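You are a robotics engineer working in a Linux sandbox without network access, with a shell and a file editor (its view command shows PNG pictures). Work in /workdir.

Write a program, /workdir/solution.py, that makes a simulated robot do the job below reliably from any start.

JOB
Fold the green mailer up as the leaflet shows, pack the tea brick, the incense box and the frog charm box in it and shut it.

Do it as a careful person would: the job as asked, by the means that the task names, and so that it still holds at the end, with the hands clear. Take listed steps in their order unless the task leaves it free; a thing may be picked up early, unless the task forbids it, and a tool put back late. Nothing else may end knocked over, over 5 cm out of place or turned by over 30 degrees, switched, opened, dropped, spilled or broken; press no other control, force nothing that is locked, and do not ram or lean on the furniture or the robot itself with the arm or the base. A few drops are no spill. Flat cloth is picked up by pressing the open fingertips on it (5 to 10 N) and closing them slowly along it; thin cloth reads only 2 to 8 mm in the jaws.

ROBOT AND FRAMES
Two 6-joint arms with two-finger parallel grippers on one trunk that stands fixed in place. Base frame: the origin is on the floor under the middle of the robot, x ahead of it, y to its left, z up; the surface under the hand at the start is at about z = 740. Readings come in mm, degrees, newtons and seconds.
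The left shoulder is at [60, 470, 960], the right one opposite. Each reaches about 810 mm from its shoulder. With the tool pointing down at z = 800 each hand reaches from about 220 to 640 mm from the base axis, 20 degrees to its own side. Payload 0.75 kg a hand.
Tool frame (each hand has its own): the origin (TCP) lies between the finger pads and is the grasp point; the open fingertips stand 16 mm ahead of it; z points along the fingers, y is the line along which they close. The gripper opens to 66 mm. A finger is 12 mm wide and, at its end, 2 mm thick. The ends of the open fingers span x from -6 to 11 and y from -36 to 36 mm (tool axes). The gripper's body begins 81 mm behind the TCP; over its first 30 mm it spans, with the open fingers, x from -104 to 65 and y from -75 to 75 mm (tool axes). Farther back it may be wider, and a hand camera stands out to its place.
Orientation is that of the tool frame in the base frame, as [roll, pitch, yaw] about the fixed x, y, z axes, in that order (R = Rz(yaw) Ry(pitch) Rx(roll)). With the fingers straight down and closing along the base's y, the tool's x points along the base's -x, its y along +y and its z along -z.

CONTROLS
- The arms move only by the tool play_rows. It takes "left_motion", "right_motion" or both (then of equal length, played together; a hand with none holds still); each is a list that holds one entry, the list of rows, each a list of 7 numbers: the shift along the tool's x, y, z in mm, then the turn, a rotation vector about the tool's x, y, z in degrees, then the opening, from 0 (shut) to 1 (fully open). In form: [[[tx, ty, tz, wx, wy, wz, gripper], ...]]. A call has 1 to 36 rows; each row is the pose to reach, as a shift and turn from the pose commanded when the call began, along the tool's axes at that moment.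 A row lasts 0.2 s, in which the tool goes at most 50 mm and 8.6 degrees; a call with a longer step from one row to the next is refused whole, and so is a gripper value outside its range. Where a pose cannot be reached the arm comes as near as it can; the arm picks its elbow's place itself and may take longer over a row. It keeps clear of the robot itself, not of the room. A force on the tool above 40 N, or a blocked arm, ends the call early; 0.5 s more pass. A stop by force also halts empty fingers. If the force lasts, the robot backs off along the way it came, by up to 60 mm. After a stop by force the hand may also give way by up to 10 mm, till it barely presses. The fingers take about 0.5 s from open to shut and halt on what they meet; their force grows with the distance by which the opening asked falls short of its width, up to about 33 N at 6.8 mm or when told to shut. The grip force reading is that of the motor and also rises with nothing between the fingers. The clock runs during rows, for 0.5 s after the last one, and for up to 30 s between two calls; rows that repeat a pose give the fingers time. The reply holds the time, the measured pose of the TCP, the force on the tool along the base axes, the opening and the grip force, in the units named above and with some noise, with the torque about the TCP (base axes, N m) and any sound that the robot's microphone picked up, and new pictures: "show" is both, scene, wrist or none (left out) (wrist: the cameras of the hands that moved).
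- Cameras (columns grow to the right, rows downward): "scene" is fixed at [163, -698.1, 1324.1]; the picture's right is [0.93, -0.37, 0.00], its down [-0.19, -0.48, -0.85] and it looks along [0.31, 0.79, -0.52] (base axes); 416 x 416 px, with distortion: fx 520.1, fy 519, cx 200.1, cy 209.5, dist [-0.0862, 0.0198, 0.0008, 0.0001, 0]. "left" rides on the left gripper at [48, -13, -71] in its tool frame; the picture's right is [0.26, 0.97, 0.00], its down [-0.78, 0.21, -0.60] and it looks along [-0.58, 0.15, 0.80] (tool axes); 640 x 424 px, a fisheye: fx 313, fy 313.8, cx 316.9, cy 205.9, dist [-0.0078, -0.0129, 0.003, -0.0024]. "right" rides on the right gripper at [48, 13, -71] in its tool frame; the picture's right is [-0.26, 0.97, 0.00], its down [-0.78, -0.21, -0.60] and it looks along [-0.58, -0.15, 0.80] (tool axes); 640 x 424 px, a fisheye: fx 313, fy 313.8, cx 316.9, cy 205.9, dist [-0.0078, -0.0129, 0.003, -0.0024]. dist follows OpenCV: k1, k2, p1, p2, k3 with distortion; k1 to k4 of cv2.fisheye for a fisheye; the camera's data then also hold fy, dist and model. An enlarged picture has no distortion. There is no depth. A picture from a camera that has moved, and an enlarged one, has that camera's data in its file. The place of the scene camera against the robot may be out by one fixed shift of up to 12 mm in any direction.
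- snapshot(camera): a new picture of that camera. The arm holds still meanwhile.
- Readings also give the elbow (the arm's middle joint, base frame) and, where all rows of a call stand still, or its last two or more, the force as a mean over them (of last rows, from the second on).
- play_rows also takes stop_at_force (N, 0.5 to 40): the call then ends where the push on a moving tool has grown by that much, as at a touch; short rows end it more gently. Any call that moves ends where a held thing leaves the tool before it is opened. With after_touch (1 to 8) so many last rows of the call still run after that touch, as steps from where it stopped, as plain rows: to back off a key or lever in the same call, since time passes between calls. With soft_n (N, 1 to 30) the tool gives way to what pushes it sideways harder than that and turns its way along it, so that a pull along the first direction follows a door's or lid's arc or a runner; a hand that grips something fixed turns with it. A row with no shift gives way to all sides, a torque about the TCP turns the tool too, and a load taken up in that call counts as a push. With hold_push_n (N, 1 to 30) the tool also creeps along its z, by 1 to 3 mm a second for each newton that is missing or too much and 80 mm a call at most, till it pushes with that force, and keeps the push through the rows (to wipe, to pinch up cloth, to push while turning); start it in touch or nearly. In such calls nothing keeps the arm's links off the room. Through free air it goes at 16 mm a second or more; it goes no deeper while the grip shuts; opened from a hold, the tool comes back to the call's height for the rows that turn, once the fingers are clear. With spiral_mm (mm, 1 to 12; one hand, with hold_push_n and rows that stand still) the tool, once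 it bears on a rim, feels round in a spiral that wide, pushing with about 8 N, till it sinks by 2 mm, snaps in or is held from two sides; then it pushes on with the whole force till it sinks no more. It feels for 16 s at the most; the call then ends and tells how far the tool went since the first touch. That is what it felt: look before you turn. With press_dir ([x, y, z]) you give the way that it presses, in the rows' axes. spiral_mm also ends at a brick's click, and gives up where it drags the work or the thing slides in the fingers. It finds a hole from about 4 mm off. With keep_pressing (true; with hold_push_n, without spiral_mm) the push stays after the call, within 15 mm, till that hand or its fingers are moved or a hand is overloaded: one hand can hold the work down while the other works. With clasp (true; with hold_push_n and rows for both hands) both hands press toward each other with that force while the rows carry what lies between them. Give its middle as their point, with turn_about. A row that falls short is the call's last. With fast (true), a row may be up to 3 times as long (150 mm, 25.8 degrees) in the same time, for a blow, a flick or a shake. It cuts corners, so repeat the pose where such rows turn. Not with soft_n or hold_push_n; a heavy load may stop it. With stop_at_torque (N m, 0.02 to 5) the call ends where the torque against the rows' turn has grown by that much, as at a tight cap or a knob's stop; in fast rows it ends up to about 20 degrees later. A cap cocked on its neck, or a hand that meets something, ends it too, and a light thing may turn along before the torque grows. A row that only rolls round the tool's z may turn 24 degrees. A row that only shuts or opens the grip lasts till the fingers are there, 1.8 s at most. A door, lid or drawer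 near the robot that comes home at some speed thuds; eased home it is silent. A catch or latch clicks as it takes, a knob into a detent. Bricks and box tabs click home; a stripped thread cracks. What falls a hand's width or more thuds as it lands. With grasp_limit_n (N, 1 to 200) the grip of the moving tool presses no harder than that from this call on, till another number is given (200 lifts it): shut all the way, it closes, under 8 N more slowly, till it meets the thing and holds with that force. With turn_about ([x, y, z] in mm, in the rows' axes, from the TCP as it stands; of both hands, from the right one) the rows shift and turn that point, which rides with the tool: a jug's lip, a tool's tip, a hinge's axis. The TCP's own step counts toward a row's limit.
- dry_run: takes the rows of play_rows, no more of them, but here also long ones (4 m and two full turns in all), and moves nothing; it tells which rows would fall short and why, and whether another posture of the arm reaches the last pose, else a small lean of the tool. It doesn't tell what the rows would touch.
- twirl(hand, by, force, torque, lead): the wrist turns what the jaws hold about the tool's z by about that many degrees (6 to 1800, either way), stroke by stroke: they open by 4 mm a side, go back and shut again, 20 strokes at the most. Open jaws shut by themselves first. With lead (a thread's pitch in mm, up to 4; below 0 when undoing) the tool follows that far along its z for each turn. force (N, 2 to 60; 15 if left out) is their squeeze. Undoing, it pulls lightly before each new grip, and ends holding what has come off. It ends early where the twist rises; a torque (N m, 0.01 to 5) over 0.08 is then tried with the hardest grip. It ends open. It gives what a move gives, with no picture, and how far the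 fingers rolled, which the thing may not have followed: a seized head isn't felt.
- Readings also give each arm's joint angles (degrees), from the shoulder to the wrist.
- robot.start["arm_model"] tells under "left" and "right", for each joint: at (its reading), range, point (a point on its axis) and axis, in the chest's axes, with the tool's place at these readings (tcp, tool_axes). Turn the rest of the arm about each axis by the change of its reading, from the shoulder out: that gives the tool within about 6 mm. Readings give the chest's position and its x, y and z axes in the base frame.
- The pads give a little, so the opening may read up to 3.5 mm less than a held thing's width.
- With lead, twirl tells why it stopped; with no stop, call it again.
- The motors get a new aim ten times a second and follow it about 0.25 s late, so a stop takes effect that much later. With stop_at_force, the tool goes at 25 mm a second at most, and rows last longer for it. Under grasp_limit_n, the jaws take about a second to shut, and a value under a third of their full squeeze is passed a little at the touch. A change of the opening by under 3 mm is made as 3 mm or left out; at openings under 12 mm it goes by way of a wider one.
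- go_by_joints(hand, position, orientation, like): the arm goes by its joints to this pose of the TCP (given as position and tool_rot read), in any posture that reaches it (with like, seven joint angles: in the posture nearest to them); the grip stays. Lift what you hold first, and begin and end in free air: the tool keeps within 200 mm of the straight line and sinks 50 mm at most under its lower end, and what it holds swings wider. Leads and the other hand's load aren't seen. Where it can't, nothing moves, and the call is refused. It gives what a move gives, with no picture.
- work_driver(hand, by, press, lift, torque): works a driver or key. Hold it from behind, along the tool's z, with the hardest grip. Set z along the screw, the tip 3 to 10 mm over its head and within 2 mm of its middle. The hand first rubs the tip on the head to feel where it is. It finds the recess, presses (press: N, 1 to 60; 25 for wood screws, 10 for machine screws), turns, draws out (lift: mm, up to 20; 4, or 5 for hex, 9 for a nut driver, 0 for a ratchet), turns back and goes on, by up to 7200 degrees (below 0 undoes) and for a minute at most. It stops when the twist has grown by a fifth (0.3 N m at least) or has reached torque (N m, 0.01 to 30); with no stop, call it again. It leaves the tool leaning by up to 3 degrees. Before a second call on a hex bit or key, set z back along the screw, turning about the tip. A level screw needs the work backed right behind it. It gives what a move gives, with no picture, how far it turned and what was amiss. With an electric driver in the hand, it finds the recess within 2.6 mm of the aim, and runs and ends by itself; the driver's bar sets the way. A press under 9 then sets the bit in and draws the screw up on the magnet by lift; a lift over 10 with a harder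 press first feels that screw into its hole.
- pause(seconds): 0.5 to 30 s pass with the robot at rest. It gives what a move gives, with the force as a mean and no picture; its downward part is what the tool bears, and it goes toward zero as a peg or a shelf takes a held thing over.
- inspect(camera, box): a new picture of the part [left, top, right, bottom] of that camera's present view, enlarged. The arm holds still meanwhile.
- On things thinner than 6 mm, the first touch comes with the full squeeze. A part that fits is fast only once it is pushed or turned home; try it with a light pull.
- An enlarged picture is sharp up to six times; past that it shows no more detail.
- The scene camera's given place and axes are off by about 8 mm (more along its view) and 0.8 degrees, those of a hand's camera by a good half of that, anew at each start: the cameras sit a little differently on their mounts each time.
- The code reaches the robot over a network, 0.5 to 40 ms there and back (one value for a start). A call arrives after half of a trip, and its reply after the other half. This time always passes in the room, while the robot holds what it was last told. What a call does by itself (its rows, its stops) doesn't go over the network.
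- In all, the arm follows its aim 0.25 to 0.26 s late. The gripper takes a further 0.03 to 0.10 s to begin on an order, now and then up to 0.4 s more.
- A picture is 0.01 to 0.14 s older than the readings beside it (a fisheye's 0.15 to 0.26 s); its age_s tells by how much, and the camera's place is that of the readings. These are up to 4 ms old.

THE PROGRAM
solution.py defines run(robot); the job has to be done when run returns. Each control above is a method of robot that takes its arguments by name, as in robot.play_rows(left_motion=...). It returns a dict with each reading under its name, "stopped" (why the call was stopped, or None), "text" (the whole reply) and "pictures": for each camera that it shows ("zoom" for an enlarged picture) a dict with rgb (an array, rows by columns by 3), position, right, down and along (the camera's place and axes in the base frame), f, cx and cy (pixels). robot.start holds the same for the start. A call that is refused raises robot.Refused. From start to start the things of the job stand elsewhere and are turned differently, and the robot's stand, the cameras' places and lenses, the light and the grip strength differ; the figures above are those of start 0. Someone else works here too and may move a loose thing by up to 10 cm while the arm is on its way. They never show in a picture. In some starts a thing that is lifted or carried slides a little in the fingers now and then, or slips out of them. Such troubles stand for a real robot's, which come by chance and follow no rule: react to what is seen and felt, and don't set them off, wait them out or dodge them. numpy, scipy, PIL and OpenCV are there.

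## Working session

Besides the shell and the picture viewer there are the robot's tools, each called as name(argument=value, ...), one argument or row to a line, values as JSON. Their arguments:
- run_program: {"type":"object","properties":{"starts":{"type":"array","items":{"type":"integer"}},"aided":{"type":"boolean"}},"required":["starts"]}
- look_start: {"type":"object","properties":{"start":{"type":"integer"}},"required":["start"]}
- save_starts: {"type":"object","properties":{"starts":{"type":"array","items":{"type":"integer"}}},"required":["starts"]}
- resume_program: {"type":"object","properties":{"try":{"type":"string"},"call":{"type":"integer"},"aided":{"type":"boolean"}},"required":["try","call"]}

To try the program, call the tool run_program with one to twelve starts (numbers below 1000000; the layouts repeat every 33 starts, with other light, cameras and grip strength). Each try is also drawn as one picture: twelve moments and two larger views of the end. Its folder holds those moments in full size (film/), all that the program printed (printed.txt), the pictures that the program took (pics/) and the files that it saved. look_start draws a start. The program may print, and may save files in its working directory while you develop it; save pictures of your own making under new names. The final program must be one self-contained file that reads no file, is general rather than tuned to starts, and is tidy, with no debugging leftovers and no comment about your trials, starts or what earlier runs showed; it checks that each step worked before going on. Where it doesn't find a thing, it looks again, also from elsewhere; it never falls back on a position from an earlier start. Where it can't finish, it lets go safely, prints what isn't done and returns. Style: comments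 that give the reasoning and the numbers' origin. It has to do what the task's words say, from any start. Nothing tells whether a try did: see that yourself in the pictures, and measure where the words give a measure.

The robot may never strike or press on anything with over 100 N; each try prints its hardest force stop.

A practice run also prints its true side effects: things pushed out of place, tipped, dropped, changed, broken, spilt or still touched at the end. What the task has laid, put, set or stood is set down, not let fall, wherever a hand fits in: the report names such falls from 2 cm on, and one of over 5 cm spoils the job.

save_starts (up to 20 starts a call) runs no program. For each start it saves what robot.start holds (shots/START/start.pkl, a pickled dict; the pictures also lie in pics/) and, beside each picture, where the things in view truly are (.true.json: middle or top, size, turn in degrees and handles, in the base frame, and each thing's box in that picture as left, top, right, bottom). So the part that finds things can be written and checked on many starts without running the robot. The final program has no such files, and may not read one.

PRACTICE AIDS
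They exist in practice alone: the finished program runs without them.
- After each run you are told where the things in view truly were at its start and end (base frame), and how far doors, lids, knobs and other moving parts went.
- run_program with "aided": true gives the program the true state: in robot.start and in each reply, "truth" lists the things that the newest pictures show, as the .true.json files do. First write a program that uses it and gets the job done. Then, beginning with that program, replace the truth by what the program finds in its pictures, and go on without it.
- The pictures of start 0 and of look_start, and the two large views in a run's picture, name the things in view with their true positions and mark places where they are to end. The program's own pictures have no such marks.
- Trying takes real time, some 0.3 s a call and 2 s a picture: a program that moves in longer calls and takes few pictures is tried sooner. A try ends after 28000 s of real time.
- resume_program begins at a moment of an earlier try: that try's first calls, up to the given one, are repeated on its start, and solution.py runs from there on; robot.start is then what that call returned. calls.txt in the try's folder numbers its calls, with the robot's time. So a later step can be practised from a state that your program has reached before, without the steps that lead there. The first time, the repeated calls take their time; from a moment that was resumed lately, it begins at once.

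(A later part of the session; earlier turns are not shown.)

```bash
cd /workdir/src && python3 - <<'EOF'
s=open('g_fold.py').read()
s=s.replace("""            return finger_at(spot(angle, inset), turn(np.cross(UP, way) * lean) @ axes, -way)
""","""            grip = np.interp(angle, (80, 130), (1, .45))
            return finger_at(spot(angle, inset), turn(np.cross(UP, way) * lean) @ axes, -way, grip)
""")
open('g_fold.py','w').write(s)
EOF
for y in 25 15 5; do sed -i "s/130,(4[0-9],[0-9]*)/130,(42,$y)/" t2.py; python3 dry.py t2.py 2>&1 | tail -9 | cut -c1-150 | grep -v '^[pf]1[356]'; done; sed -i "s/130,(4[0-9],[0-9]*)/130,(42,15)/" t2.py;ST=025/cal ./mk.sh t2.py
```

```text
p178       left ease/deck/hand/table [14 43 22 49]
f178       left ease/deck/hand/table [15 40 22 55]
cpu 1
p178       left ease/deck/hand/table [14 43 37 49]
f178       left ease/deck/hand/table [15 40 37 55]
cpu 1
p178       left ease/deck/hand/table [14 43 45 49]
f178       left ease/deck/hand/table [15 40 45 55]
cpu 1025_start14 ['cal 55']
025_start22 ['cal 55']
025_start9 ['cal 55']
```

```bash
cd /workdir/src && sed -i 's/(45, 130), (0, 20))/(45, 130), (0, 10))/' g_fold.py; sed -i "s/130,(4[0-9],[0-9]*)/130,(42,20)/" t2.py; python3 dry.py t2.py | tail -4; ST=025/cal ./mk.sh t2.py
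```

```text
f165       left ease/deck/hand/table [30 40 26 83]
p178       left ease/deck/hand/table [28 43 23 66]
f178       left ease/deck/hand/table [28 40 25 71]
cpu 1025_start14 ['cal 55']
025_start22 ['cal 55']
025_start9 ['cal 55']
```

resume_program(
  try="025_start22",
  call=55,
  aided=true,
)

```text
start 22: the program ran to its end; ended at 235 s after 41 calls; force stops 0; side effects: post box is still touched; picture: runs/028_start22/film.png
truly, at the start (base frame, mm): green mailer middle [340.0, 6.0, 741.0], turned -85.0 degrees; tea brick middle [444.0, 275.0, 748.0], turned 142.0 degrees; green mailer inside top [344.0, 7.0, 743.0], turned -85.0 degrees; incense box middle [358.0, -316.0, 748.0], turned 128.0 degrees; frog charm box middle [476.0, -252.0, 748.0], turned 73.0 degrees; green mailer left back ear middle [413.0, 120.0, 741.0], turned to 0.0 degrees (shut 90.0, open 0.0); green mailer left outer wall middle [329.0, 128.0, 741.0], turned to -0.0 degrees (shut 90.0, open 0.0); green mailer left wall top middle [326.0, 164.0, 741.0], turned to -0.0 degrees (shut 90.0, open 0.0); green mailer left inner wall middle [323.0, 200.0, 741.0], turned to -0.0 degrees (shut 90.0, open 0.0); green mailer left lid wing middle [496.0, 122.0, 741.0], turned to 0.0 degrees (shut 90.0, open 0.0); green mailer back wall middle [424.0, 14.0, 741.0], turned to -0.0 degrees (shut 90.0, open 0.0); green mailer left front ear middle [248.0, 106.0, 741.0], turned to -0.0 degrees (shut 90.0, open 0.0); green mailer lid middle [506.0, 21.0, 741.0], turned to -0.0 degrees (shut 90.0, open 0.0); green mailer front wall middle [257.0, -1.0, 741.0], turned to 0.0 degrees (shut 90.0, open 0.0); green mailer right inner wall middle [358.0, -188.0,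 741.0], turned to -0.0 degrees (shut 90.0, open 0.0); green mailer tuck flap middle [584.0, 28.0, 741.0], turned to -0.0 degrees (shut 90.0, open 0.0)
truly, at the end (base frame, mm): green mailer middle [337.0, 12.0, 741.0], turned -112.0 degrees; tea brick middle [444.0, 275.0, 748.0], turned 142.0 degrees; green mailer inside top [340.0, 10.0, 743.0], turned -112.0 degrees; incense box middle [358.0, -316.0, 748.0], turned 128.0 degrees; frog charm box middle [476.0, -252.0, 748.0], turned 73.0 degrees; green mailer back wall middle [415.0, -20.0, 741.0], turned to 0.0 degrees (shut 90.0, open 0.0); green mailer left front ear middle [301.0, 143.0, 742.0], turned to 0.0 degrees (shut 90.0, open 0.0); green mailer front wall middle [259.0, 44.0, 742.0], turned to 0.2 degrees (shut 90.0, open 0.0); green mailer left outer wall middle [383.0, 125.0, 742.0], turned to 0.2 degrees (shut 90.0, open 0.0); green mailer left back ear middle [454.0, 80.0, 742.0], turned to 0.0 degrees (shut 90.0, open 0.0); green mailer left wall top middle [397.0, 159.0, 742.0], turned to 0.1 degrees (shut 90.0, open 0.0); green mailer lid middle [491.0, -51.0, 742.0], turned to 0.0 degrees (shut 90.0, open 0.0); green mailer right back ear middle [372.0, -118.0, 742.0], turned to 0.0 degrees (shut 90.0, open 0.0); green mailer right outer wall middle [290.0, -101.0, 742.0], turned to 0.3 degrees (shut 90.0, open 0.0); green mailer left lid wing middle [529.0, 43.0, 742.0], turned to 0.0 degrees (shut 90.0, open 0.0); green mailer left inner wall middle [411.0, 192.0, 742.0], turned to -0.0 degrees (shut 90.0, open 0.0)
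truly, parts that move: green mailer left back ear turns from 90 (shut) to 0 (open) degrees: 0 at the start, 0 to 0 on the way, 0 at the end; green mailer left outer wall turns from 90 (shut) to 0 (open) degrees: -0 at the start, -0 to 0.2 on the way, 0.2 at the end; green mailer left wall top turns from 90 (shut) to 0 (open) degrees: -0 at the start, -0 to 0.2 on the way, 0.1 at the end; green mailer left inner wall turns from 90 (shut) to 0 (open) degrees: -0 at the start, -0 to -0 on the way, -0 at the end; green mailer left lid wing turns from 90 (shut) to 0 (open) degrees: 0 at the start, 0 to 0 on the way, 0 at the end; green mailer back wall turns from 90 (shut) to 0 (open) degrees: -0 at the start, -0 to -0 on the way, 0 at the end; green mailer left front ear turns from 90 (shut) to 0 (open) degrees: -0 at the start, -0 to -0 on the way, 0 at the end; green mailer lid turns from 90 (shut) to 0 (open) degrees: -0 at the start, -0 to -0 on the way, 0 at the end
slid own 1,0,2 oth -1,1,0 m 333 8 -22 0 | 
   scoop 1.2 -1.2
scooped own 1,1,-0 oth 3,1,3 m 336 11 -22 0 | 
over own 0,-0,-1 oth 3,1,3 m 336 11 -22 0 | 
rest own -1,-2,3 oth 3,1,3 m 336 11 -22 0 | 
[ 44.  49.  84.  65.  37. -73.] [ 58.  23. 102.  -3.  46. 126.]
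p130 own -1,2,-4 oth 3,2,3 m 337 12 -22 0 | 
f130 own 1,1,-1 oth 3,2,3 m 337 12 -22 0 | 
p150 own -1,0,0 oth 3,2,3 m 337 12 -22 0 | 
f150 own 2,-0,-1 oth 3,2,3 m 337 12 -22 0 | 
p165 own -1,-0,-2 oth 3,2,3 m 337 12 -22 0 | 
f165 own 1,-1,-1 oth 3,2,3 m 337 12 -22 0 | 
p178 own -0,-1,-0 oth 3,2,3 m 337 12 -22 0 | 
f178 own 2,-0,1 oth 3,2,3 m 337 12 -22 0 |
```

```bash
cd /workdir; python3 tmp/dump.py 028 59 74; cd src; cat > t3.py <<'EOF'
def trial(b):
    b.slide(325,10,-36); b.locate(); b.show('slid'); b.mark('slid')
    way=-X; edge=vec(-117.8,65,0); axes=upright(90,-8,5); arm=b.own
    at=lambda p,push=NONE: finger_at(p,axes,-way,1,push)
    b.pin((42,30),[at(edge+6*way+60*UP),at(edge),at(edge+vec(40,0,60))]); b.locate()
    b.approach(arm,[at(edge+6*way+60*UP),at(edge)]); b.mark('pinned')
    def st(tag,z=False):
        if z:
            r=b.call('inspect',camera='left',box=[390,215,540,315]); b.k+=1; Image.fromarray(r['pictures']['zoom']['rgb']).save(f'v{b.k:02d}_{tag}.png')
        b.photo(arm); b.show()
        print(tag,b.where(arm).at-at(edge).at,(b.frame.T@arm.force).round(),b.true_place(),b.T['front wall']['now'],b.n-b.T['front wall']['n'])
    b.go(arm, at(edge + 6 * way + 10 * UP), speed=10)
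    b.go(arm, at(edge + 6 * way + 3 * UP), *[at(edge + 6 * way + 2 * UP, -5 * UP)] * 2, speed=2); st('down',1)
    level = (b.where(arm).at - at(NONE).at)[2] * UP
    for ks in((-4,-2,0),(2,4),(6,6)):
        b.go(arm, *(at(edge + level - k * way, -4 * UP - way * (k + 6) / 2) for k in ks)); st(f'in{ks[-1]}',ks[-1]==6)
    beyond = (b.where(arm).at - at(edge).at) @ way; touch = edge + level + beyond * way
    arm.goal = b.track(arm, [at(touch - UP)])[-1][0]
    for k in(0,.5,1,2,3,4,6,9):
        b.go(arm,at(touch + k * UP, -8 * way - max(3 - 3 * k,0) * UP)); st(f'up{k}',k in(1,3,6))
    Image.fromarray(b.photo(arm)[2]['rgb']).save('v99.png')
EOF
ST=025/cal ./mk.sh t3.py
```

```text
59 124 [  0 115   4] miss [-1.7 -1.7  0.3] gap 0 F [ 2 -4 21] | [   0 -115    4] miss [-0.9  1.1 -0.3] gap 0 F [ 3  2 21]
60 128 [ 49 103   4] miss [-1.5  0.6  0.1] gap 0 F [-11   9  20] | [-82 -87   4] miss [-2.5 -2.3 -0.4] gap 0 F [7 2 7]
61 130 [ 49 103  64] miss [ 1.1 -0.1  2.2] gap 0 F [ 1 -2 -3] | [-82 -87  64] miss [-0.7  1.   0.3] gap 0 F [-1 -1 -3]
62 inspect ([333.0, 8.0, 742.0], -22.0)
63 inspect ([333.0, 8.0, 742.0], -22.0)
64 134 [-46 303 265] miss [ 0.4 -0.2  1.5] gap 0 F [6 0 1] | [ -26 -114   64] miss [-0.9  1.9  2. ] gap 0 F [ 0  0 -3]
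65 138 [-46 303 265] miss [-1.1  0.5  1.2] gap 0 F [5 0 0] | [42 20 53] miss [-0.3 -1.7 -2.5] gap 0 F [-3 -5  2]
66 139 [-46 303 265] miss [-1.3  0.5  1.1] gap 0 F [4 0 0] | [42 20 15] miss [ 0.5 -2.4 -1.7] gap 0 F [-2 -6  3]
67 142 [-46 303 265] miss [-1.7  0.4  1.1] gap 0 F [4 0 1] | [42 20  4] miss [1.8 0.5 3.1] gap 0 F [-2 -8 32]
68 inspect ([335.0, 11.0, 741.0], -22.0)
69 146 [-91  65  65] miss [0.6 1.2 1.3] gap 66 F [1 0 3] | [41 17  4] miss [1.9 0.6 2.9] gap 0 F [ -3 -10  34]
70 148 [-91  65  15] miss [-0.3 -0.6  1.4] gap 66 F [1 0 2] | [41 17  4] miss [1.8 0.7 2.9] gap 0 F [ -3 -10  34]
71 150 [-91  65   7] miss [-2.1 -0.1 -0.8] gap 66 F [ 0 -2 11] | [41 17  4] miss [2.  0.8 2.9] gap 0 F [-1 -9 31]
72 152 [-79  65   6] miss [-4.8 -0.5 -0.5] gap 66 F [-18   5  11] | [41 17  4] miss [2.1 0.8 2.8] gap 0 F [-1 -9 33]
73 157 [-64  65  54] miss [ 0.8  0.8 -0.2] gap 66 F [-2  0 -3] | [41 17  4] miss [3.2 1.1 3. ] gap 0 F [-1 -8 33]
74 inspect ([336.0, 11.0, 741.0], -22.0)025_start14 ['cal 55']
025_start22 ['cal 55']
025_start9 ['cal 55']
```

resume_program(
  try="025_start22",
  call=55,
  aided=true,
)

```text
start 22: the program ran to its end; ended at 159 s after 57 calls; force stops 0; side effects: post box is still touched; post box front is still touched; picture: runs/029_start22/film.png
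truly, at the start (base frame, mm): green mailer middle [340.0, 6.0, 741.0], turned -85.0 degrees; tea brick middle [444.0, 275.0, 748.0], turned 142.0 degrees; green mailer inside top [344.0, 7.0, 743.0], turned -85.0 degrees; incense box middle [358.0, -316.0, 748.0], turned 128.0 degrees; frog charm box middle [476.0, -252.0, 748.0], turned 73.0 degrees; green mailer left back ear middle [413.0, 120.0, 741.0], turned to 0.0 degrees (shut 90.0, open 0.0); green mailer left outer wall middle [329.0, 128.0, 741.0], turned to -0.0 degrees (shut 90.0, open 0.0); green mailer left wall top middle [326.0, 164.0, 741.0], turned to -0.0 degrees (shut 90.0, open 0.0); green mailer left inner wall middle [323.0, 200.0, 741.0], turned to -0.0 degrees (shut 90.0, open 0.0); green mailer left lid wing middle [496.0, 122.0, 741.0], turned to 0.0 degrees (shut 90.0, open 0.0); green mailer back wall middle [424.0, 14.0, 741.0], turned to -0.0 degrees (shut 90.0, open 0.0); green mailer left front ear middle [248.0, 106.0, 741.0], turned to -0.0 degrees (shut 90.0, open 0.0); green mailer lid middle [506.0, 21.0, 741.0], turned to -0.0 degrees (shut 90.0, open 0.0); green mailer front wall middle [257.0, -1.0, 741.0], turned to 0.0 degrees (shut 90.0, open 0.0); green mailer right inner wall middle [358.0, -188.0, 741.0], turned to -0.0 degrees (shut 90.0, open 0.0); green mailer tuck flap middle [584.0, 28.0, 741.0], turned to -0.0 degrees (shut 90.0, open 0.0)
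truly, at the end (base frame, mm): green mailer middle [337.0, 6.0, 742.0], turned -116.0 degrees; tea brick middle [444.0, 275.0, 748.0], turned 142.0 degrees; green mailer inside top [341.0, 5.0, 743.0], turned -116.0 degrees; incense box middle [358.0, -316.0, 748.0], turned 128.0 degrees; frog charm box middle [476.0, -252.0, 748.0], turned 73.0 degrees; green mailer left front ear middle [311.0, 139.0, 744.0], turned to 0.0 degrees (shut 90.0, open 0.0); green mailer back wall middle [413.0, -31.0, 741.0], turned to 0.0 degrees (shut 90.0, open 0.0); green mailer front wall middle [262.0, 44.0, 744.0], turned to 5.1 degrees (shut 90.0, open 0.0); green mailer left back ear middle [459.0, 66.0, 742.0], turned to 0.0 degrees (shut 90.0, open 0.0); green mailer left outer wall middle [391.0, 116.0, 742.0], turned to 0.0 degrees (shut 90.0, open 0.0); green mailer lid middle [486.0, -67.0, 741.0], turned to -0.0 degrees (shut 90.0, open 0.0); green mailer left wall top middle [408.0, 149.0, 742.0], turned to 0.2 degrees (shut 90.0, open 0.0); green mailer right back ear middle [364.0, -126.0, 742.0], turned to 0.0 degrees (shut 90.0, open 0.0); green mailer left lid wing middle [531.0, 24.0, 742.0], turned to 0.0 degrees (shut 90.0, open 0.0); green mailer left inner wall middle [424.0, 181.0, 742.0], turned to -0.0 degrees (shut 90.0, open 0.0); green mailer right outer wall middle [283.0, -103.0, 742.0], turned to 0.0 degrees (shut 90.0, open 0.0)
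truly, parts that move: green mailer left back ear turns from 90 (shut) to 0 (open) degrees: 0 at the start, 0 to 0 on the way, 0 at the end; green mailer left outer wall turns from 90 (shut) to 0 (open) degrees: -0 at the start, -0 to -0 on the way, 0 at the end; green mailer left wall top turns from 90 (shut) to 0 (open) degrees: -0 at the start, -0 to 0.2 on the way, 0.2 at the end; green mailer left inner wall turns from 90 (shut) to 0 (open) degrees: -0 at the start, -0 to -0 on the way, -0 at the end; green mailer left lid wing turns from 90 (shut) to 0 (open) degrees: 0 at the start, 0 to 0 on the way, 0 at the end; green mailer back wall turns from 90 (shut) to 0 (open) degrees: -0 at the start, -0 to -0 on the way, 0 at the end; green mailer left front ear turns from 90 (shut) to 0 (open) degrees: -0 at the start, -0 to -0 on the way, 0 at the end; green mailer lid turns from 90 (shut) to 0 (open) degrees: -0 at the start, -0 to -0 on the way, -0 at the end
slid own 0,1,1 oth -1,-0,0 m 336 5 -26 0 | 
down [-7.   0.4  1.1] [ 1.  2. 14.] [336.8   6.4 -26.2] 0.0 0
in0 [-6.5  0.6  0.7] [-14.   3.  14.] [336.8   6.4 -26.2] 0.0 0
in4 [-0.3 -0.   0.8] [-11.   4.  10.] [336.8   6.4 -26.2] 0.0 0
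in6 [ 1.3 -0.1  0.8] [-16.   3.  13.] [336.8   6.4 -26.2] -0.0 0
up0 [1.4 0.1 0.8] [-7. -1.  1.] [336.8   6.4 -26.2] 0.0 0
up0.5 [1.4 0.2 0.8] [-9. -1. -0.] [336.8   6.4 -26.2] 0.1 0
up1 [1.6 0.3 1.1] [-8. -1. -0.] [337.    6.4 -26.2] 0.1 0
up2 [1.7 0.4 1. ] [-7. -2. -3.] [337.    6.4 -26.2] 0.1 0
up3 [1.8 0.4 1. ] [-7. -0. -4.] [337.    6.4 -26.2] 0.2 0
up4 [1.9 0.5 1.5] [-10.   1.  -4.] [337.    6.4 -26.2] 0.4 0
up6 [1.8 0.6 3. ] [-10.   1.  -5.] [337.2   6.4 -26.2] 1.8 0
up9 [2.2 0.7 6.8] [-10.   2.  -5.] [337.2   6.4 -26.2] 5.1 0
```

```bash
cd /workdir/src; cat > t4.py <<'EOF'
def trial(b):
    if not b.other.push.any():
        b.slide(325,10,-36); b.locate()
        at=lambda p: finger_at(vec(*p),upright(90,-8,5),X)
        b.pin((42,40),[at((-124,65,60)),at((-118,65,0)),at((-80,65,60))]); b.locate(); b.approach(b.own,[at((-124,65,60)),at((-118,65,0))])
    way=-X; arm=b.own
    for name,d,P,re,v in(('V0',6,8,1,1.75),('V1',6,6,0,1),('V2',4,9,0,2),('V3',6,8,2,1.75),('V4',6,6,0,4),('V5',3,4,0,2)):
        out=[]
        for Yp,yaw,ly in((70,90,5),(62,90,0),(55,90,10)):
            edge=vec(-117.8,Yp,0); axes=upright(yaw,-8,ly); at=lambda p,push=NONE: finger_at(p,axes,-way,1,push)
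            b.go(arm, at(edge + 6 * way + 20 * UP),at(edge + 6 * way + 10 * UP), speed=10)
            b.go(arm, at(edge + 6 * way + 3 * UP), *[at(edge + 6 * way + 2 * UP, -5 * UP)] * 2, speed=2)
            level = (b.where(arm).at - at(NONE).at)[2] * UP; P0=6 if re else P
            b.go(arm, *(at(edge + level - k * way, -4 * UP - way * P0*(k + 6) / (d+6)) for k in [*steps(-6,d,2),d,d]))
            beyond = (b.where(arm).at - at(edge).at) @ way; touch = edge + level + (beyond if re else -d) * way
            if re: arm.goal = b.track(arm, [at(touch - UP)])[-1][0]
            first=[at(touch + k * UP, -P * way - (3 - 3 * k) * UP) for k in(0,.5,1)]
            if re==2: b.go(arm,*first); first=[]
            b.go(arm,*first,*[at(touch+k*UP,-P*way) for k in steps(1,11,v)])
            b.photo(arm); b.show(); w=b.where(arm).at-at(edge).at
            out.append(f"{beyond:.1f} ({w[0]:.0f},{w[2]:.0f}) a={b.T['front wall']['now']:.0f}")
            b.go(arm,at(edge+12*UP),at(edge+6*way+12*UP),speed=3); b.locate()
        print(name,*out,b.true_place(),sep='   ')
EOF
ST=029/pinned ./mk.sh t4.py
```

```text
029_start22 ['pinned 69']
```

resume_program(
  try="029_start22",
  call=69,
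  aided=true,
)

```text
start 22: the program ran to its end; ended at 201 s after 47 calls; force stops 1, the hardest at 40 N; side effects: post box is still touched; picture: runs/030_start22/film.png
truly, at the start (base frame, mm): green mailer middle [340.0, 6.0, 741.0], turned -85.0 degrees; tea brick middle [444.0, 275.0, 748.0], turned 142.0 degrees; green mailer inside top [344.0, 7.0, 743.0], turned -85.0 degrees; incense box middle [358.0, -316.0, 748.0], turned 128.0 degrees; frog charm box middle [476.0, -252.0, 748.0], turned 73.0 degrees; green mailer left back ear middle [413.0, 120.0, 741.0], turned to 0.0 degrees (shut 90.0, open 0.0); green mailer left outer wall middle [329.0, 128.0, 741.0], turned to -0.0 degrees (shut 90.0, open 0.0); green mailer left wall top middle [326.0, 164.0, 741.0], turned to -0.0 degrees (shut 90.0, open 0.0); green mailer left inner wall middle [323.0, 200.0, 741.0], turned to -0.0 degrees (shut 90.0, open 0.0); green mailer left lid wing middle [496.0, 122.0, 741.0], turned to 0.0 degrees (shut 90.0, open 0.0); green mailer back wall middle [424.0, 14.0, 741.0], turned to -0.0 degrees (shut 90.0, open 0.0); green mailer left front ear middle [248.0, 106.0, 741.0], turned to -0.0 degrees (shut 90.0, open 0.0); green mailer lid middle [506.0, 21.0, 741.0], turned to -0.0 degrees (shut 90.0, open 0.0); green mailer front wall middle [257.0, -1.0, 741.0], turned to 0.0 degrees (shut 90.0, open 0.0); green mailer right inner wall middle [358.0, -188.0, 741.0], turned to -0.0 degrees (shut 90.0, open 0.0); green mailer tuck flap middle [584.0, 28.0, 741.0], turned to -0.0 degrees (shut 90.0, open 0.0)
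truly, at the end (base frame, mm): green mailer middle [340.0, 8.0, 741.0], turned -117.0 degrees; tea brick middle [444.0, 275.0, 748.0], turned 142.0 degrees; green mailer inside top [343.0, 6.0, 743.0], turned -117.0 degrees; incense box middle [358.0, -316.0, 748.0], turned 128.0 degrees; frog charm box middle [476.0, -252.0, 748.0], turned 73.0 degrees; green mailer back wall middle [415.0, -31.0, 742.0], turned to 0.0 degrees (shut 90.0, open 0.0); green mailer left front ear middle [314.0, 140.0, 742.0], turned to 0.0 degrees (shut 90.0, open 0.0); green mailer front wall middle [265.0, 45.0, 742.0], turned to 0.5 degrees (shut 90.0, open 0.0); green mailer left back ear middle [462.0, 66.0, 742.0], turned to 0.0 degrees (shut 90.0, open 0.0); green mailer left outer wall middle [395.0, 116.0, 742.0], turned to 0.0 degrees (shut 90.0, open 0.0); green mailer lid middle [488.0, -68.0, 742.0], turned to -0.0 degrees (shut 90.0, open 0.0); green mailer left wall top middle [411.0, 149.0, 742.0], turned to 0.2 degrees (shut 90.0, open 0.0); green mailer right back ear middle [365.0, -125.0, 742.0], turned to 0.0 degrees (shut 90.0, open 0.0); green mailer left lid wing middle [533.0, 23.0, 742.0], turned to 0.0 degrees (shut 90.0, open 0.0); green mailer right outer wall middle [284.0, -101.0, 742.0], turned to 0.0 degrees (shut 90.0, open 0.0); green mailer left inner wall middle [428.0, 181.0, 742.0], turned to -0.0 degrees (shut 90.0, open 0.0)
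truly, parts that move: green mailer left back ear turns from 90 (shut) to 0 (open) degrees: 0 at the start, 0 to 0 on the way, 0 at the end; green mailer left outer wall turns from 90 (shut) to 0 (open) degrees: -0 at the start, -0 to -0 on the way, 0 at the end; green mailer left wall top turns from 90 (shut) to 0 (open) degrees: -0 at the start, -0 to 0.2 on the way, 0.2 at the end; green mailer left inner wall turns from 90 (shut) to 0 (open) degrees: -0 at the start, -0 to -0 on the way, -0 at the end; green mailer left lid wing turns from 90 (shut) to 0 (open) degrees: 0 at the start, 0 to 0 on the way, 0 at the end; green mailer back wall turns from 90 (shut) to 0 (open) degrees: -0 at the start, -0 to -0 on the way, 0 at the end; green mailer left front ear turns from 90 (shut) to 0 (open) degrees: -0 at the start, -0 to -0 on the way, 0 at the end; green mailer lid turns from 90 (shut) to 0 (open) degrees: -0 at the start, -0 to -0 on the way, -0 at the end
V0   -1.4 (2,8) a=6   -1.1 (2,8) a=7   -1.5 (2,10) a=7   [337.6   6.8 -26.4]
! 113 ['stops so far: 1, the hardest at 40 N', 'stopped in row 13 (right hand): the force on the tool passed its limit at 40 N (the readings are from after the stop); the commanded pose is now the measured one']
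FAIL 115 Trouble('a move was cut short: stopped in row 13 (right hand): the force on the tool passed its limit at 40 N (the readings are from after the stop); the commanded pose is now the measured one') ['trial:975', 'go:628', 'play:625']
ERR own -0,0,-0 oth 0,0,0 m 340 8 -27 0 |
```

```bash
cd /workdir/src; python3 - <<'EOF'
s=open('t4.py').read()
s=s.replace("    way=-X; arm=b.own\n","    way=-X; arm=b.own; b.go(b.other,*[b.aim(b.other).moved(push=-13*UP)]*2); print(b.other.force)\n")
s=s.replace("('V0',6,8,1,1.75),('V1',6,6,0,1),('V2',4,9,0,2),('V3',6,8,2,1.75),('V4',6,6,0,4),('V5',3,4,0,2)","('V0',6,8,1,1.75),('V5',3,4,0,2),('V6',6,5,1,1.75),('V7',6,3,1,1.75),('V8',6,8,1,4),('V4',6,3,0,4),('V2',4,8,0,2)")
open('t4.py','w').write(s)
EOF
ST=029/pinned ./mk.sh t4.py
```

```text
029_start22 ['pinned 69']
```

resume_program(
  try="029_start22",
  call=69,
  aided=true,
)

```text
start 22: the program ran to its end; ended at 322 s after 169 calls; force stops 0; side effects: post box is still touched; picture: runs/031_start22/film.png
truly, at the start (base frame, mm): green mailer middle [340.0, 6.0, 741.0], turned -85.0 degrees; tea brick middle [444.0, 275.0, 748.0], turned 142.0 degrees; green mailer inside top [344.0, 7.0, 743.0], turned -85.0 degrees; incense box middle [358.0, -316.0, 748.0], turned 128.0 degrees; frog charm box middle [476.0, -252.0, 748.0], turned 73.0 degrees; green mailer left back ear middle [413.0, 120.0, 741.0], turned to 0.0 degrees (shut 90.0, open 0.0); green mailer left outer wall middle [329.0, 128.0, 741.0], turned to -0.0 degrees (shut 90.0, open 0.0); green mailer left wall top middle [326.0, 164.0, 741.0], turned to -0.0 degrees (shut 90.0, open 0.0); green mailer left inner wall middle [323.0, 200.0, 741.0], turned to -0.0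 degrees (shut 90.0, open 0.0); green mailer left lid wing middle [496.0, 122.0, 741.0], turned to 0.0 degrees (shut 90.0, open 0.0); green mailer back wall middle [424.0, 14.0, 741.0], turned to -0.0 degrees (shut 90.0, open 0.0); green mailer left front ear middle [248.0, 106.0, 741.0], turned to -0.0 degrees (shut 90.0, open 0.0); green mailer lid middle [506.0, 21.0, 741.0], turned to -0.0 degrees (shut 90.0, open 0.0); green mailer front wall middle [257.0, -1.0, 741.0], turned to 0.0 degrees (shut 90.0, open 0.0); green mailer right inner wall middle [358.0, -188.0, 741.0], turned to -0.0 degrees (shut 90.0, open 0.0); green mailer tuck flap middle [584.0, 28.0, 741.0], turned to -0.0 degrees (shut 90.0, open 0.0)
truly, at the end (base frame, mm): green mailer middle [350.0, 2.0, 741.0], turned -118.0 degrees; tea brick middle [444.0, 275.0, 748.0], turned 142.0 degrees; green mailer inside top [353.0, 0.0, 743.0], turned -118.0 degrees; incense box middle [358.0, -316.0, 748.0], turned 128.0 degrees; frog charm box middle [476.0, -252.0, 748.0], turned 73.0 degrees; green mailer back wall middle [424.0, -38.0, 742.0], turned to 0.0 degrees (shut 90.0, open 0.0); green mailer left front ear middle [327.0, 135.0, 742.0], turned to 0.0 degrees (shut 90.0, open 0.0); green mailer front wall middle [276.0, 41.0, 742.0], turned to 0.5 degrees (shut 90.0, open 0.0); green mailer left back ear middle [473.0, 57.0, 742.0], turned to 0.0 degrees (shut 90.0, open 0.0); green mailer left outer wall middle [407.0, 109.0, 742.0], turned to 0.0 degrees (shut 90.0, open 0.0); green mailer lid middle [496.0, -77.0, 742.0], turned to -0.0 degrees (shut 90.0, open 0.0); green mailer left wall top middle [424.0, 142.0, 742.0], turned to 0.1 degrees (shut 90.0, open 0.0); green mailer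 right back ear middle [372.0, -132.0, 742.0], turned to 0.0 degrees (shut 90.0, open 0.0); green mailer left lid wing middle [544.0, 13.0, 742.0], turned to 0.0 degrees (shut 90.0, open 0.0); green mailer right outer wall middle [292.0, -106.0, 742.0], turned to 0.0 degrees (shut 90.0, open 0.0); green mailer left inner wall middle [441.0, 173.0, 742.0], turned to -0.0 degrees (shut 90.0, open 0.0)
truly, parts that move: green mailer left back ear turns from 90 (shut) to 0 (open) degrees: 0 at the start, 0 to 0 on the way, 0 at the end; green mailer left outer wall turns from 90 (shut) to 0 (open) degrees: -0 at the start, -0 to -0 on the way, 0 at the end; green mailer left wall top turns from 90 (shut) to 0 (open) degrees: -0 at the start, -0 to 0.2 on the way, 0.1 at the end; green mailer left inner wall turns from 90 (shut) to 0 (open) degrees: -0 at the start, -0 to -0 on the way, -0 at the end; green mailer left lid wing turns from 90 (shut) to 0 (open) degrees: 0 at the start, 0 to 0 on the way, 0 at the end; green mailer back wall turns from 90 (shut) to 0 (open) degrees: -0 at the start, -0 to 0.2 on the way, 0 at the end; green mailer left front ear turns from 90 (shut) to 0 (open) degrees: -0 at the start, -0 to -0 on the way, 0 at the end; green mailer lid turns from 90 (shut) to 0 (open) degrees: -0 at the start, -0 to -0 on the way, -0 at the end
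[-5. -6. 23.]
V0   -1.2 (4,10) a=7   -1.4 (4,10) a=8   -1.3 (4,10) a=8   [343.6   2.8 -26.4]
V5   -0.1 (2,9) a=7   0.1 (2,8) a=7   -0.6 (1,8) a=6   [344.    3.2 -26.4]
V6   -1.4 (2,9) a=7   -1.0 (2,8) a=7   -1.3 (2,11) a=8   [344.4   3.2 -26.6]
V7   -1.5 (2,9) a=7   -1.1 (1,9) a=7   -1.1 (2,11) a=8   [344.8   3.6 -26.7]
V8   -0.8 (2,10) a=8   -1.8 (3,8) a=6   -1.1 (3,9) a=7   [347.    2.8 -27. ]
V4   -1.1 (2,8) a=6   -1.1 (2,7) a=6   -0.5 (2,7) a=5   [346.8   2.8 -27.2]
V2   -1.4 (4,9) a=8   -1.0 (2,5) a=4   -1.2 (2,8) a=6   [349.6   1.8 -28. ]
```

```bash
cd /workdir/src; cat > t4.py <<'EOF'
def trial(b):
    way=-X; arm=b.own; b.go(b.other,*[b.aim(b.other).moved(push=-14*UP)]*2); print(b.other.force)
    edge=vec(-117.8,65,0); axes=upright(90,-8,5); at=lambda p,push=NONE: finger_at(p,axes,-way,1,push)
    path=lambda a:b.spot('front',edge+1.5*UP,{'front':a})
    b.go(arm, at(edge + 6 * way + 10 * UP), speed=10)
    b.go(arm, at(edge + 6 * way + 3 * UP), *[at(edge + 6 * way + 2 * UP, -5 * UP)] * 2, speed=2)
    level = (b.where(arm).at - at(NONE).at)[2] * UP
    b.go(arm, *(at(edge + level - k * way, -4 * UP - way * (k + 6) / 2) for k in (-4, -2, 0, 2, 4, 6, 6, 6)))
    beyond = (b.where(arm).at - at(edge).at) @ way; touch = edge + level + beyond * way
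    arm.goal = b.track(arm, [at(touch - UP)])[-1][0]
    poses = [at(touch + k * UP, -8 * way - (3 - 3 * k) * UP) for k in (0, .5, 1)]
    for A in(np.r_[2:9:1.5],np.r_[9.5:15:1.5],np.r_[16:22:2.5],np.r_[23:32:2.5],np.r_[33:46:2.5]):
        for angle in A:
            force = np.interp(angle, (20, 45), (8, 2))
            poses.append(at(touch + path(angle) - path(0), -force * (way * cos(angle) + UP * sin(angle))))
        b.go(arm,*poses); poses=[]; b.photo(arm); b.show(f's{angle:.0f}',at=(-80,60,30),mm=110); print(b.T['front wall']['now'],(b.frame.T@arm.force).round())
    def behind(angle, inset=14.):
        lean = np.interp(angle, (45, 130), (0, 10)); grip = np.interp(angle, (80, 130), (1, .45))
        return finger_at(b.spot('front',edge-inset*way,{'front':angle}), turn(np.cross(UP, way) * lean) @ axes, -way, grip)
    b.go(arm,*[behind(angle, np.interp(angle, (45, 80), (3, 14))) for angle in steps(45, 100, 5)]); b.photo(arm); b.show('p100',at=(-80,60,30),mm=110)
    b.go(arm,*[behind(a) for a in steps(100,35,6)]); b.photo(arm); b.show('f100',at=(-80,60,30),mm=110); b.mark('f100')
EOF
ST=029/pinned ./mk.sh t4.py
```

```text
029_start22 ['pinned 69']
```

resume_program(
  try="029_start22",
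  call=69,
  aided=true,
)

```text
start 22: the program ran to its end; ended at 159 s after 17 calls; force stops 1, the hardest at 40 N; side effects: post box is still touched; picture: runs/032_start22/film.png
truly, at the start (base frame, mm): green mailer middle [340.0, 6.0, 741.0], turned -85.0 degrees; tea brick middle [444.0, 275.0, 748.0], turned 142.0 degrees; green mailer inside top [344.0, 7.0, 743.0], turned -85.0 degrees; incense box middle [358.0, -316.0, 748.0], turned 128.0 degrees; frog charm box middle [476.0, -252.0, 748.0], turned 73.0 degrees; green mailer left back ear middle [413.0, 120.0, 741.0], turned to 0.0 degrees (shut 90.0, open 0.0); green mailer left outer wall middle [329.0, 128.0, 741.0], turned to -0.0 degrees (shut 90.0, open 0.0); green mailer left wall top middle [326.0, 164.0, 741.0], turned to -0.0 degrees (shut 90.0, open 0.0); green mailer left inner wall middle [323.0, 200.0, 741.0], turned to -0.0 degrees (shut 90.0, open 0.0); green mailer left lid wing middle [496.0, 122.0, 741.0], turned to 0.0 degrees (shut 90.0, open 0.0); green mailer back wall middle [424.0, 14.0, 741.0], turned to -0.0 degrees (shut 90.0, open 0.0); green mailer left front ear middle [248.0, 106.0, 741.0], turned to -0.0 degrees (shut 90.0, open 0.0); green mailer lid middle [506.0, 21.0, 741.0], turned to -0.0 degrees (shut 90.0, open 0.0); green mailer front wall middle [257.0, -1.0, 741.0], turned to 0.0 degrees (shut 90.0, open 0.0); green mailer right inner wall middle [358.0, -188.0, 741.0], turned to -0.0 degrees (shut 90.0, open 0.0); green mailer tuck flap middle [584.0, 28.0, 741.0], turned to -0.0 degrees (shut 90.0, open 0.0)
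truly, at the end (base frame, mm): green mailer middle [340.0, 6.0, 741.0], turned -117.0 degrees; tea brick middle [444.0, 275.0, 748.0], turned 142.0 degrees; green mailer inside top [343.0, 5.0, 743.0], turned -117.0 degrees; incense box middle [358.0, -316.0, 748.0], turned 128.0 degrees; frog charm box middle [476.0, -252.0, 748.0], turned 73.0 degrees; green mailer back wall middle [415.0, -31.0, 741.0], turned to -0.0 degrees (shut 90.0, open 0.0); green mailer left front ear middle [314.0, 139.0, 742.0], turned to 0.0 degrees (shut 90.0, open 0.0); green mailer front wall middle [265.0, 44.0, 742.0], turned to 0.0 degrees (shut 90.0, open 0.0); green mailer left back ear middle [461.0, 66.0, 742.0], turned to 0.0 degrees (shut 90.0, open 0.0); green mailer left outer wall middle [394.0, 116.0, 742.0], turned to 0.1 degrees (shut 90.0, open 0.0); green mailer lid middle [489.0, -68.0, 742.0], turned to 0.1 degrees (shut 90.0, open 0.0); green mailer left wall top middle [410.0, 149.0, 742.0], turned to 0.1 degrees (shut 90.0, open 0.0); green mailer right back ear middle [366.0, -126.0, 742.0], turned to 0.0 degrees (shut 90.0, open 0.0); green mailer left lid wing middle [533.0, 23.0, 742.0], turned to 0.0 degrees (shut 90.0, open 0.0); green mailer left inner wall middle [427.0, 181.0, 742.0], turned to -0.0 degrees (shut 90.0, open 0.0); green mailer right outer wall middle [285.0, -103.0, 742.0], turned to 0.2 degrees (shut 90.0, open 0.0)
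truly, parts that move: green mailer left back ear turns from 90 (shut) to 0 (open) degrees: 0 at the start, 0 to 0 on the way, 0 at the end; green mailer left outer wall turns from 90 (shut) to 0 (open) degrees: -0 at the start, -0 to 0.5 on the way, 0.1 at the end; green mailer left wall top turns from 90 (shut) to 0 (open) degrees: -0 at the start, -0 to 0.2 on the way, 0.1 at the end; green mailer left inner wall turns from 90 (shut) to 0 (open) degrees: -0 at the start, -0 to -0 on the way, -0 at the end; green mailer left lid wing turns from 90 (shut) to 0 (open) degrees: 0 at the start, 0 to 0 on the way, 0 at the end; green mailer back wall turns from 90 (shut) to 0 (open) degrees: -0 at the start, -0 to 3 on the way, -0 at the end; green mailer left front ear turns from 90 (shut) to 0 (open) degrees: -0 at the start, -0 to -0 on the way, 0 at the end; green mailer lid turns from 90 (shut) to 0 (open) degrees: -0 at the start, -0 to 0.1 on the way, 0.1 at the end
[-5.8 -6.4 26.2]
s8 own 2,-0,-3 oth 4,0,2 m 339 5 -27 0 | front=6
5.5 [-7.  0. -5.]
s14 own 1,0,-4 oth 5,0,3 m 339 5 -26 1 | front=9
9.0 [-7.  0. -5.]
s21 own -0,1,-4 oth 5,1,3 m 339 5 -27 3 | front=10 back=3
10.1 [-8.  1. -5.]
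! 83 ['stops so far: 1, the hardest at 40 N', 'stopped in row 4 (right hand): the force on the tool passed its limit at 40 N (the readings are from after the stop); the commanded pose is now the measured one']
FAIL 85 Trouble('a move was cut short: stopped in row 4 (right hand): the force on the tool passed its limit at 40 N (the readings are from after the stop); the commanded pose is now the measured one') ['trial:972', 'go:628', 'play:625']
ERR own -0,0,-1 oth 0,0,0 m 340 6 -27 0 |
```

```bash
cd /workdir/src && python3 - <<'EOF'
s=open('g_fold.py').read()
old=s[s.index("    def fold_flat("):s.index("    def report(self")]
s=s.replace(old,'''    def behind(self, names, edge, axes, angle, inset=14.):
        """One finger on the back of the last named panel, near its edge, with the creases bent by `angle` in all."""
        way = PANELS[names[-1]][1]
        point = self.spot(names[-1], vec(*edge, 0) - inset * way, dict.fromkeys(names, angle / len(names)))
        lean, grip = np.interp(angle, (45, 130), (0, 10)), np.interp(angle, (60, 110), (1, .45))
        return finger_at(point, turn(np.cross(UP, way) * lean) @ axes, -way, grip)

    def let_go(self, names, edge, axes, top):
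        """The way back from `top`: behind the panel as it springs back, then up."""
        clear = max(len(names) * set_after(top / len(names)) - 22, 25)
        back = [self.behind(names, edge, axes, angle) for angle in steps(top, clear, 6)]
        return back + [back[-1].moved(50 * UP)]

    def fold_flat(self, names, edge, axes, top, hold):
        """Scoops the last of the named panels up by a point of its edge and pushes it over to `top`."""
        way, point = PANELS[names[-1]][1], vec(*edge, 0)
        start = finger_at(point + 6 * way + 60 * UP, axes, -way)
        over = [self.behind(names, edge, axes, angle, np.interp(angle, (45, 80), (3, 14))) for angle in steps(45, top, 5)]
        back = self.let_go(names, edge, axes, top)
        stroke = [start, start.moved(-60 * UP), *over, *back]
        self.pin(hold, stroke)
        self.locate()
        self.approach(self.own, stroke)
        self.scoop(point, way, axes, lambda angle: self.spot(names[-1], point + UP * CARD / 2,
                                                             dict.fromkeys(names, angle / len(names))))
        self.report_view('scooped')
        self.go(self.own, *over, over[-1])
        self.report_view('over')
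        self.go(self.own, *back)
        self.expect(dict.fromkeys(names, set_after(top / len(names))))
        self.report_view('rest')

    def push_over(self, names, edge, axes, top, hold):
        """Pushes a panel that already stands up further over, to `top`."""
        first = max(sum(map(self.fold, names)) - 20, 22)
        start = self.behind(names, edge, axes, first, -12)
        over = [self.behind(names, edge, axes, angle) for angle in (first, *steps(first, top, 5), top)]
        back = self.let_go(names, edge, axes, top)
        stroke = [start.moved(50 * UP), start, *over, *back]
        if hold:
            self.pin(hold, stroke)
        self.locate()
        self.approach(self.own, stroke)
        self.go(self.own, start, *over, speed=10)
        self.report_view('pushed')
        self.go(self.own, *back)
        self.expect(dict.fromkeys(names, set_after(top / len(names))))
        self.report_view('rest')

''')
old=s[s.index("                self.go(self.other, down[1], speed=10)"):s.index("                return\n        raise Trouble('no place to hold")]
s=s.replace(old,'''                self.go(self.other, down[1], speed=10)
                self.go(self.other, down[2], speed=2)
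                self.press([self.other], force)
''')
s=s.replace("stroke, force=20):","stroke, force=22):")
s=s.replace('''        self.stand_back(self.own)
        for pose in self.free_poses''','''        if self.other.push.any():
            self.lift_off(self.other)
        self.stand_back(self.own)
        for pose in self.free_poses''')
s=s.replace('''    def is_free(''','''    def press(self, arms, force):
        """Leans on what lies under the hands till their readings show the force."""
        pushes = dict.fromkeys(arms, force / 2)
        for _ in range(3):
            self.play({arm: [(arm.goal, arm.grip, -push * UP)] * 2 for arm, push in pushes.items()})
            if all(abs(arm.force[2] - force) < 3 for arm in arms):
                break
            pushes = {arm: np.clip(push + .8 * (force - arm.force[2]), 3, force + 4) for arm, push in pushes.items()}

    def is_free(''')
old=s[s.index("        self.go_both(*([s[0], s[0].moved(push"):s.index("        self.mailer = self.mailer.changed({'x': x")]
s=s.replace(old,'''        self.go_both(*([s[0]] for s in strokes), speed=2)
        self.press(self.arms.values(), 20)
        # The table's friction would hold the soft arms back: it is fed forward.
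        self.go_both(*([b.moved(push=arm.push + 5 * (b.at - a.at) / max(norm(b.at - a.at), 1)) for a, b in zip(s, s[1:])]
                       for s, arm in zip(strokes, self.arms.values())))
        self.report('slide', *[arm.force.round() for arm in self.arms.values()])
        self.go_both(*([s[-1].moved(push=-6 * UP), s[-1], s[-1], s[-1].moved(60 * UP)] for s in strokes), speed=8)
''')
open('g_fold.py','w').write(s)
EOF
cat > t2.py <<'EOF'
def trial(b):
    for _ in range(3):
        b.slide(325,10,-30); b.locate(); b.show('slid')
        if abs(b.mailer.yaw+30)<3: break
    b.mark('slid'); F=(['front'],(-117.8,65),upright(90,-8,5))
    b.fold_flat(*F,95,(-5,15)); b.mark('up')
    b.push_over(*F,150,(28,0))
    b.push_over(*F,165,None); b.mark('165')
    b.push_over(*F,178,None)
EOF
python3 dry.py t2.py; ST=025/cal ./mk.sh t2.py
```

```text
slid       left ease/deck/hand/table [33 68 50 78] right ease/deck/hand/table [32 33 50 77]
scooped    left ease/deck/hand/table [29 14 33 80] right ease/deck/hand/table [33 47 50 25]
over       left ease/deck/hand/table [ 36  45  23 123]
rest       left ease/deck/hand/table [ 35  36  24 101]
pushed     right ease/deck/hand/table [32 89 28 25] left ease/deck/hand/table [30 19 18 90]
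rest       left ease/deck/hand/table [30 53 19 95]
pushed     left ease/deck/hand/table [29 53 15 77]
rest       left ease/deck/hand/table [30 56 16 83]
pushed     left ease/deck/hand/table [28 57 12 66]
rest       left ease/deck/hand/table [28 59 13 71]
cpu 2025_start14 ['cal 55']
025_start22 ['cal 55']
025_start9 ['cal 55']
```

resume_program(
  try="025_start22",
  call=55,
  aided=true,
)

```text
start 22: the program ran to its end; ended at 247 s after 70 calls; force stops 0; side effects: post box is still touched; picture: runs/033_start22/film.png
truly, at the start (base frame, mm): green mailer middle [340.0, 6.0, 741.0], turned -85.0 degrees; tea brick middle [444.0, 275.0, 748.0], turned 142.0 degrees; green mailer inside top [344.0, 7.0, 743.0], turned -85.0 degrees; incense box middle [358.0, -316.0, 748.0], turned 128.0 degrees; frog charm box middle [476.0, -252.0, 748.0], turned 73.0 degrees; green mailer left back ear middle [413.0, 120.0, 741.0], turned to 0.0 degrees (shut 90.0, open 0.0); green mailer left outer wall middle [329.0, 128.0, 741.0], turned to -0.0 degrees (shut 90.0, open 0.0); green mailer left wall top middle [326.0, 164.0, 741.0], turned to -0.0 degrees (shut 90.0, open 0.0); green mailer left inner wall middle [323.0, 200.0, 741.0], turned to -0.0 degrees (shut 90.0, open 0.0); green mailer left lid wing middle [496.0, 122.0, 741.0], turned to 0.0 degrees (shut 90.0, open 0.0); green mailer back wall middle [424.0, 14.0, 741.0], turned to -0.0 degrees (shut 90.0, open 0.0); green mailer left front ear middle [248.0, 106.0, 741.0], turned to -0.0 degrees (shut 90.0, open 0.0); green mailer lid middle [506.0, 21.0, 741.0], turned to -0.0 degrees (shut 90.0, open 0.0); green mailer front wall middle [257.0, -1.0, 741.0], turned to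 0.0 degrees (shut 90.0, open 0.0); green mailer right inner wall middle [358.0, -188.0, 741.0], turned to -0.0 degrees (shut 90.0, open 0.0); green mailer tuck flap middle [584.0, 28.0, 741.0], turned to -0.0 degrees (shut 90.0, open 0.0)
truly, at the end (base frame, mm): green mailer middle [329.0, 14.0, 741.0], turned -120.0 degrees; tea brick middle [444.0, 275.0, 748.0], turned 142.0 degrees; green mailer inside top [333.0, 12.0, 743.0], turned -120.0 degrees; incense box middle [358.0, -316.0, 748.0], turned 128.0 degrees; frog charm box middle [476.0, -252.0, 748.0], turned 73.0 degrees; green mailer back wall middle [403.0, -27.0, 741.0], turned to 0.0 degrees (shut 90.0, open 0.0); green mailer right back ear middle [348.0, -120.0, 742.0], turned to 0.0 degrees (shut 90.0, open 0.0); green mailer front wall middle [257.0, 56.0, 742.0], turned to 0.1 degrees (shut 90.0, open 0.0); green mailer right outer wall middle [269.0, -92.0, 742.0], turned to 0.0 degrees (shut 90.0, open 0.0); green mailer left back ear middle [454.0, 67.0, 742.0], turned to 0.0 degrees (shut 90.0, open 0.0); green mailer left outer wall middle [390.0, 121.0, 742.0], turned to 0.0 degrees (shut 90.0, open 0.0); green mailer left front ear middle [310.0, 148.0, 742.0], turned to 0.0 degrees (shut 90.0, open 0.0); green mailer lid middle [474.0, -68.0, 741.0], turned to -0.0 degrees (shut 90.0, open 0.0); green mailer right front ear middle [205.0, -38.0, 742.0], turned to 0.0 degrees (shut 90.0, open 0.0); green mailer right wall top middle [251.0, -124.0, 742.0], turned to 0.2 degrees (shut 90.0, open 0.0); green mailer left wall top middle [408.0, 153.0, 742.0], turned to 0.2 degrees (shut 90.0, open 0.0)
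truly, parts that move: green mailer left back ear turns from 90 (shut) to 0 (open) degrees: 0 at the start, 0 to 0 on the way, 0 at the end; green mailer left outer wall turns from 90 (shut) to 0 (open) degrees: -0 at the start, -0 to -0 on the way, 0 at the end; green mailer left wall top turns from 90 (shut) to 0 (open) degrees: -0 at the start, -0 to 0.2 on the way, 0.2 at the end; green mailer left inner wall turns from 90 (shut) to 0 (open) degrees: -0 at the start, -0 to -0 on the way, -0 at the end; green mailer left lid wing turns from 90 (shut) to 0 (open) degrees: 0 at the start, 0 to 0 on the way, 0 at the end; green mailer back wall turns from 90 (shut) to 0 (open) degrees: -0 at the start, -0 to -0 on the way, 0 at the end; green mailer left front ear turns from 90 (shut) to 0 (open) degrees: -0 at the start, -0 to -0 on the way, 0 at the end; green mailer lid turns from 90 (shut) to 0 (open) degrees: -0 at the start, -0 to -0 on the way, -0 at the end
   slide [-11.   8.  17.] [6. 3. 5.]
slid own -0,1,-0 oth -1,-0,1 m 333 8 -22 0 | 
   slide [-10.   8.  17.] [7. 2. 6.]
slid own -0,1,1 oth -1,-0,1 m 331 9 -26 0 | 
   slide [4. 2. 5.] [ 4. -1.  7.]
slid own 0,-1,0 oth -0,1,-0 m 325 11 -28 0 | 
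   scoop 1.2 -1.5
scooped own 1,0,-0 oth 5,3,3 m 329 12 -30 0 | 
over own 0,1,-2 oth 5,3,3 m 329 12 -30 0 | 
rest own -0,-1,1 oth 5,3,3 m 329 12 -30 0 | 
pushed own -1,1,-1 oth 1,2,3 m 329 14 -30 0 | 
rest own 0,-2,1 oth 1,2,3 m 329 14 -30 0 | 
pushed own -2,-1,-3 oth 1,3,3 m 329 14 -30 0 | 
rest own -1,-1,1 oth 1,3,3 m 329 14 -30 0 | 
pushed own 0,-1,-0 oth 1,3,3 m 329 14 -30 0 | 
rest own -2,-2,1 oth 1,3,3 m 329 14 -30 0 |
```

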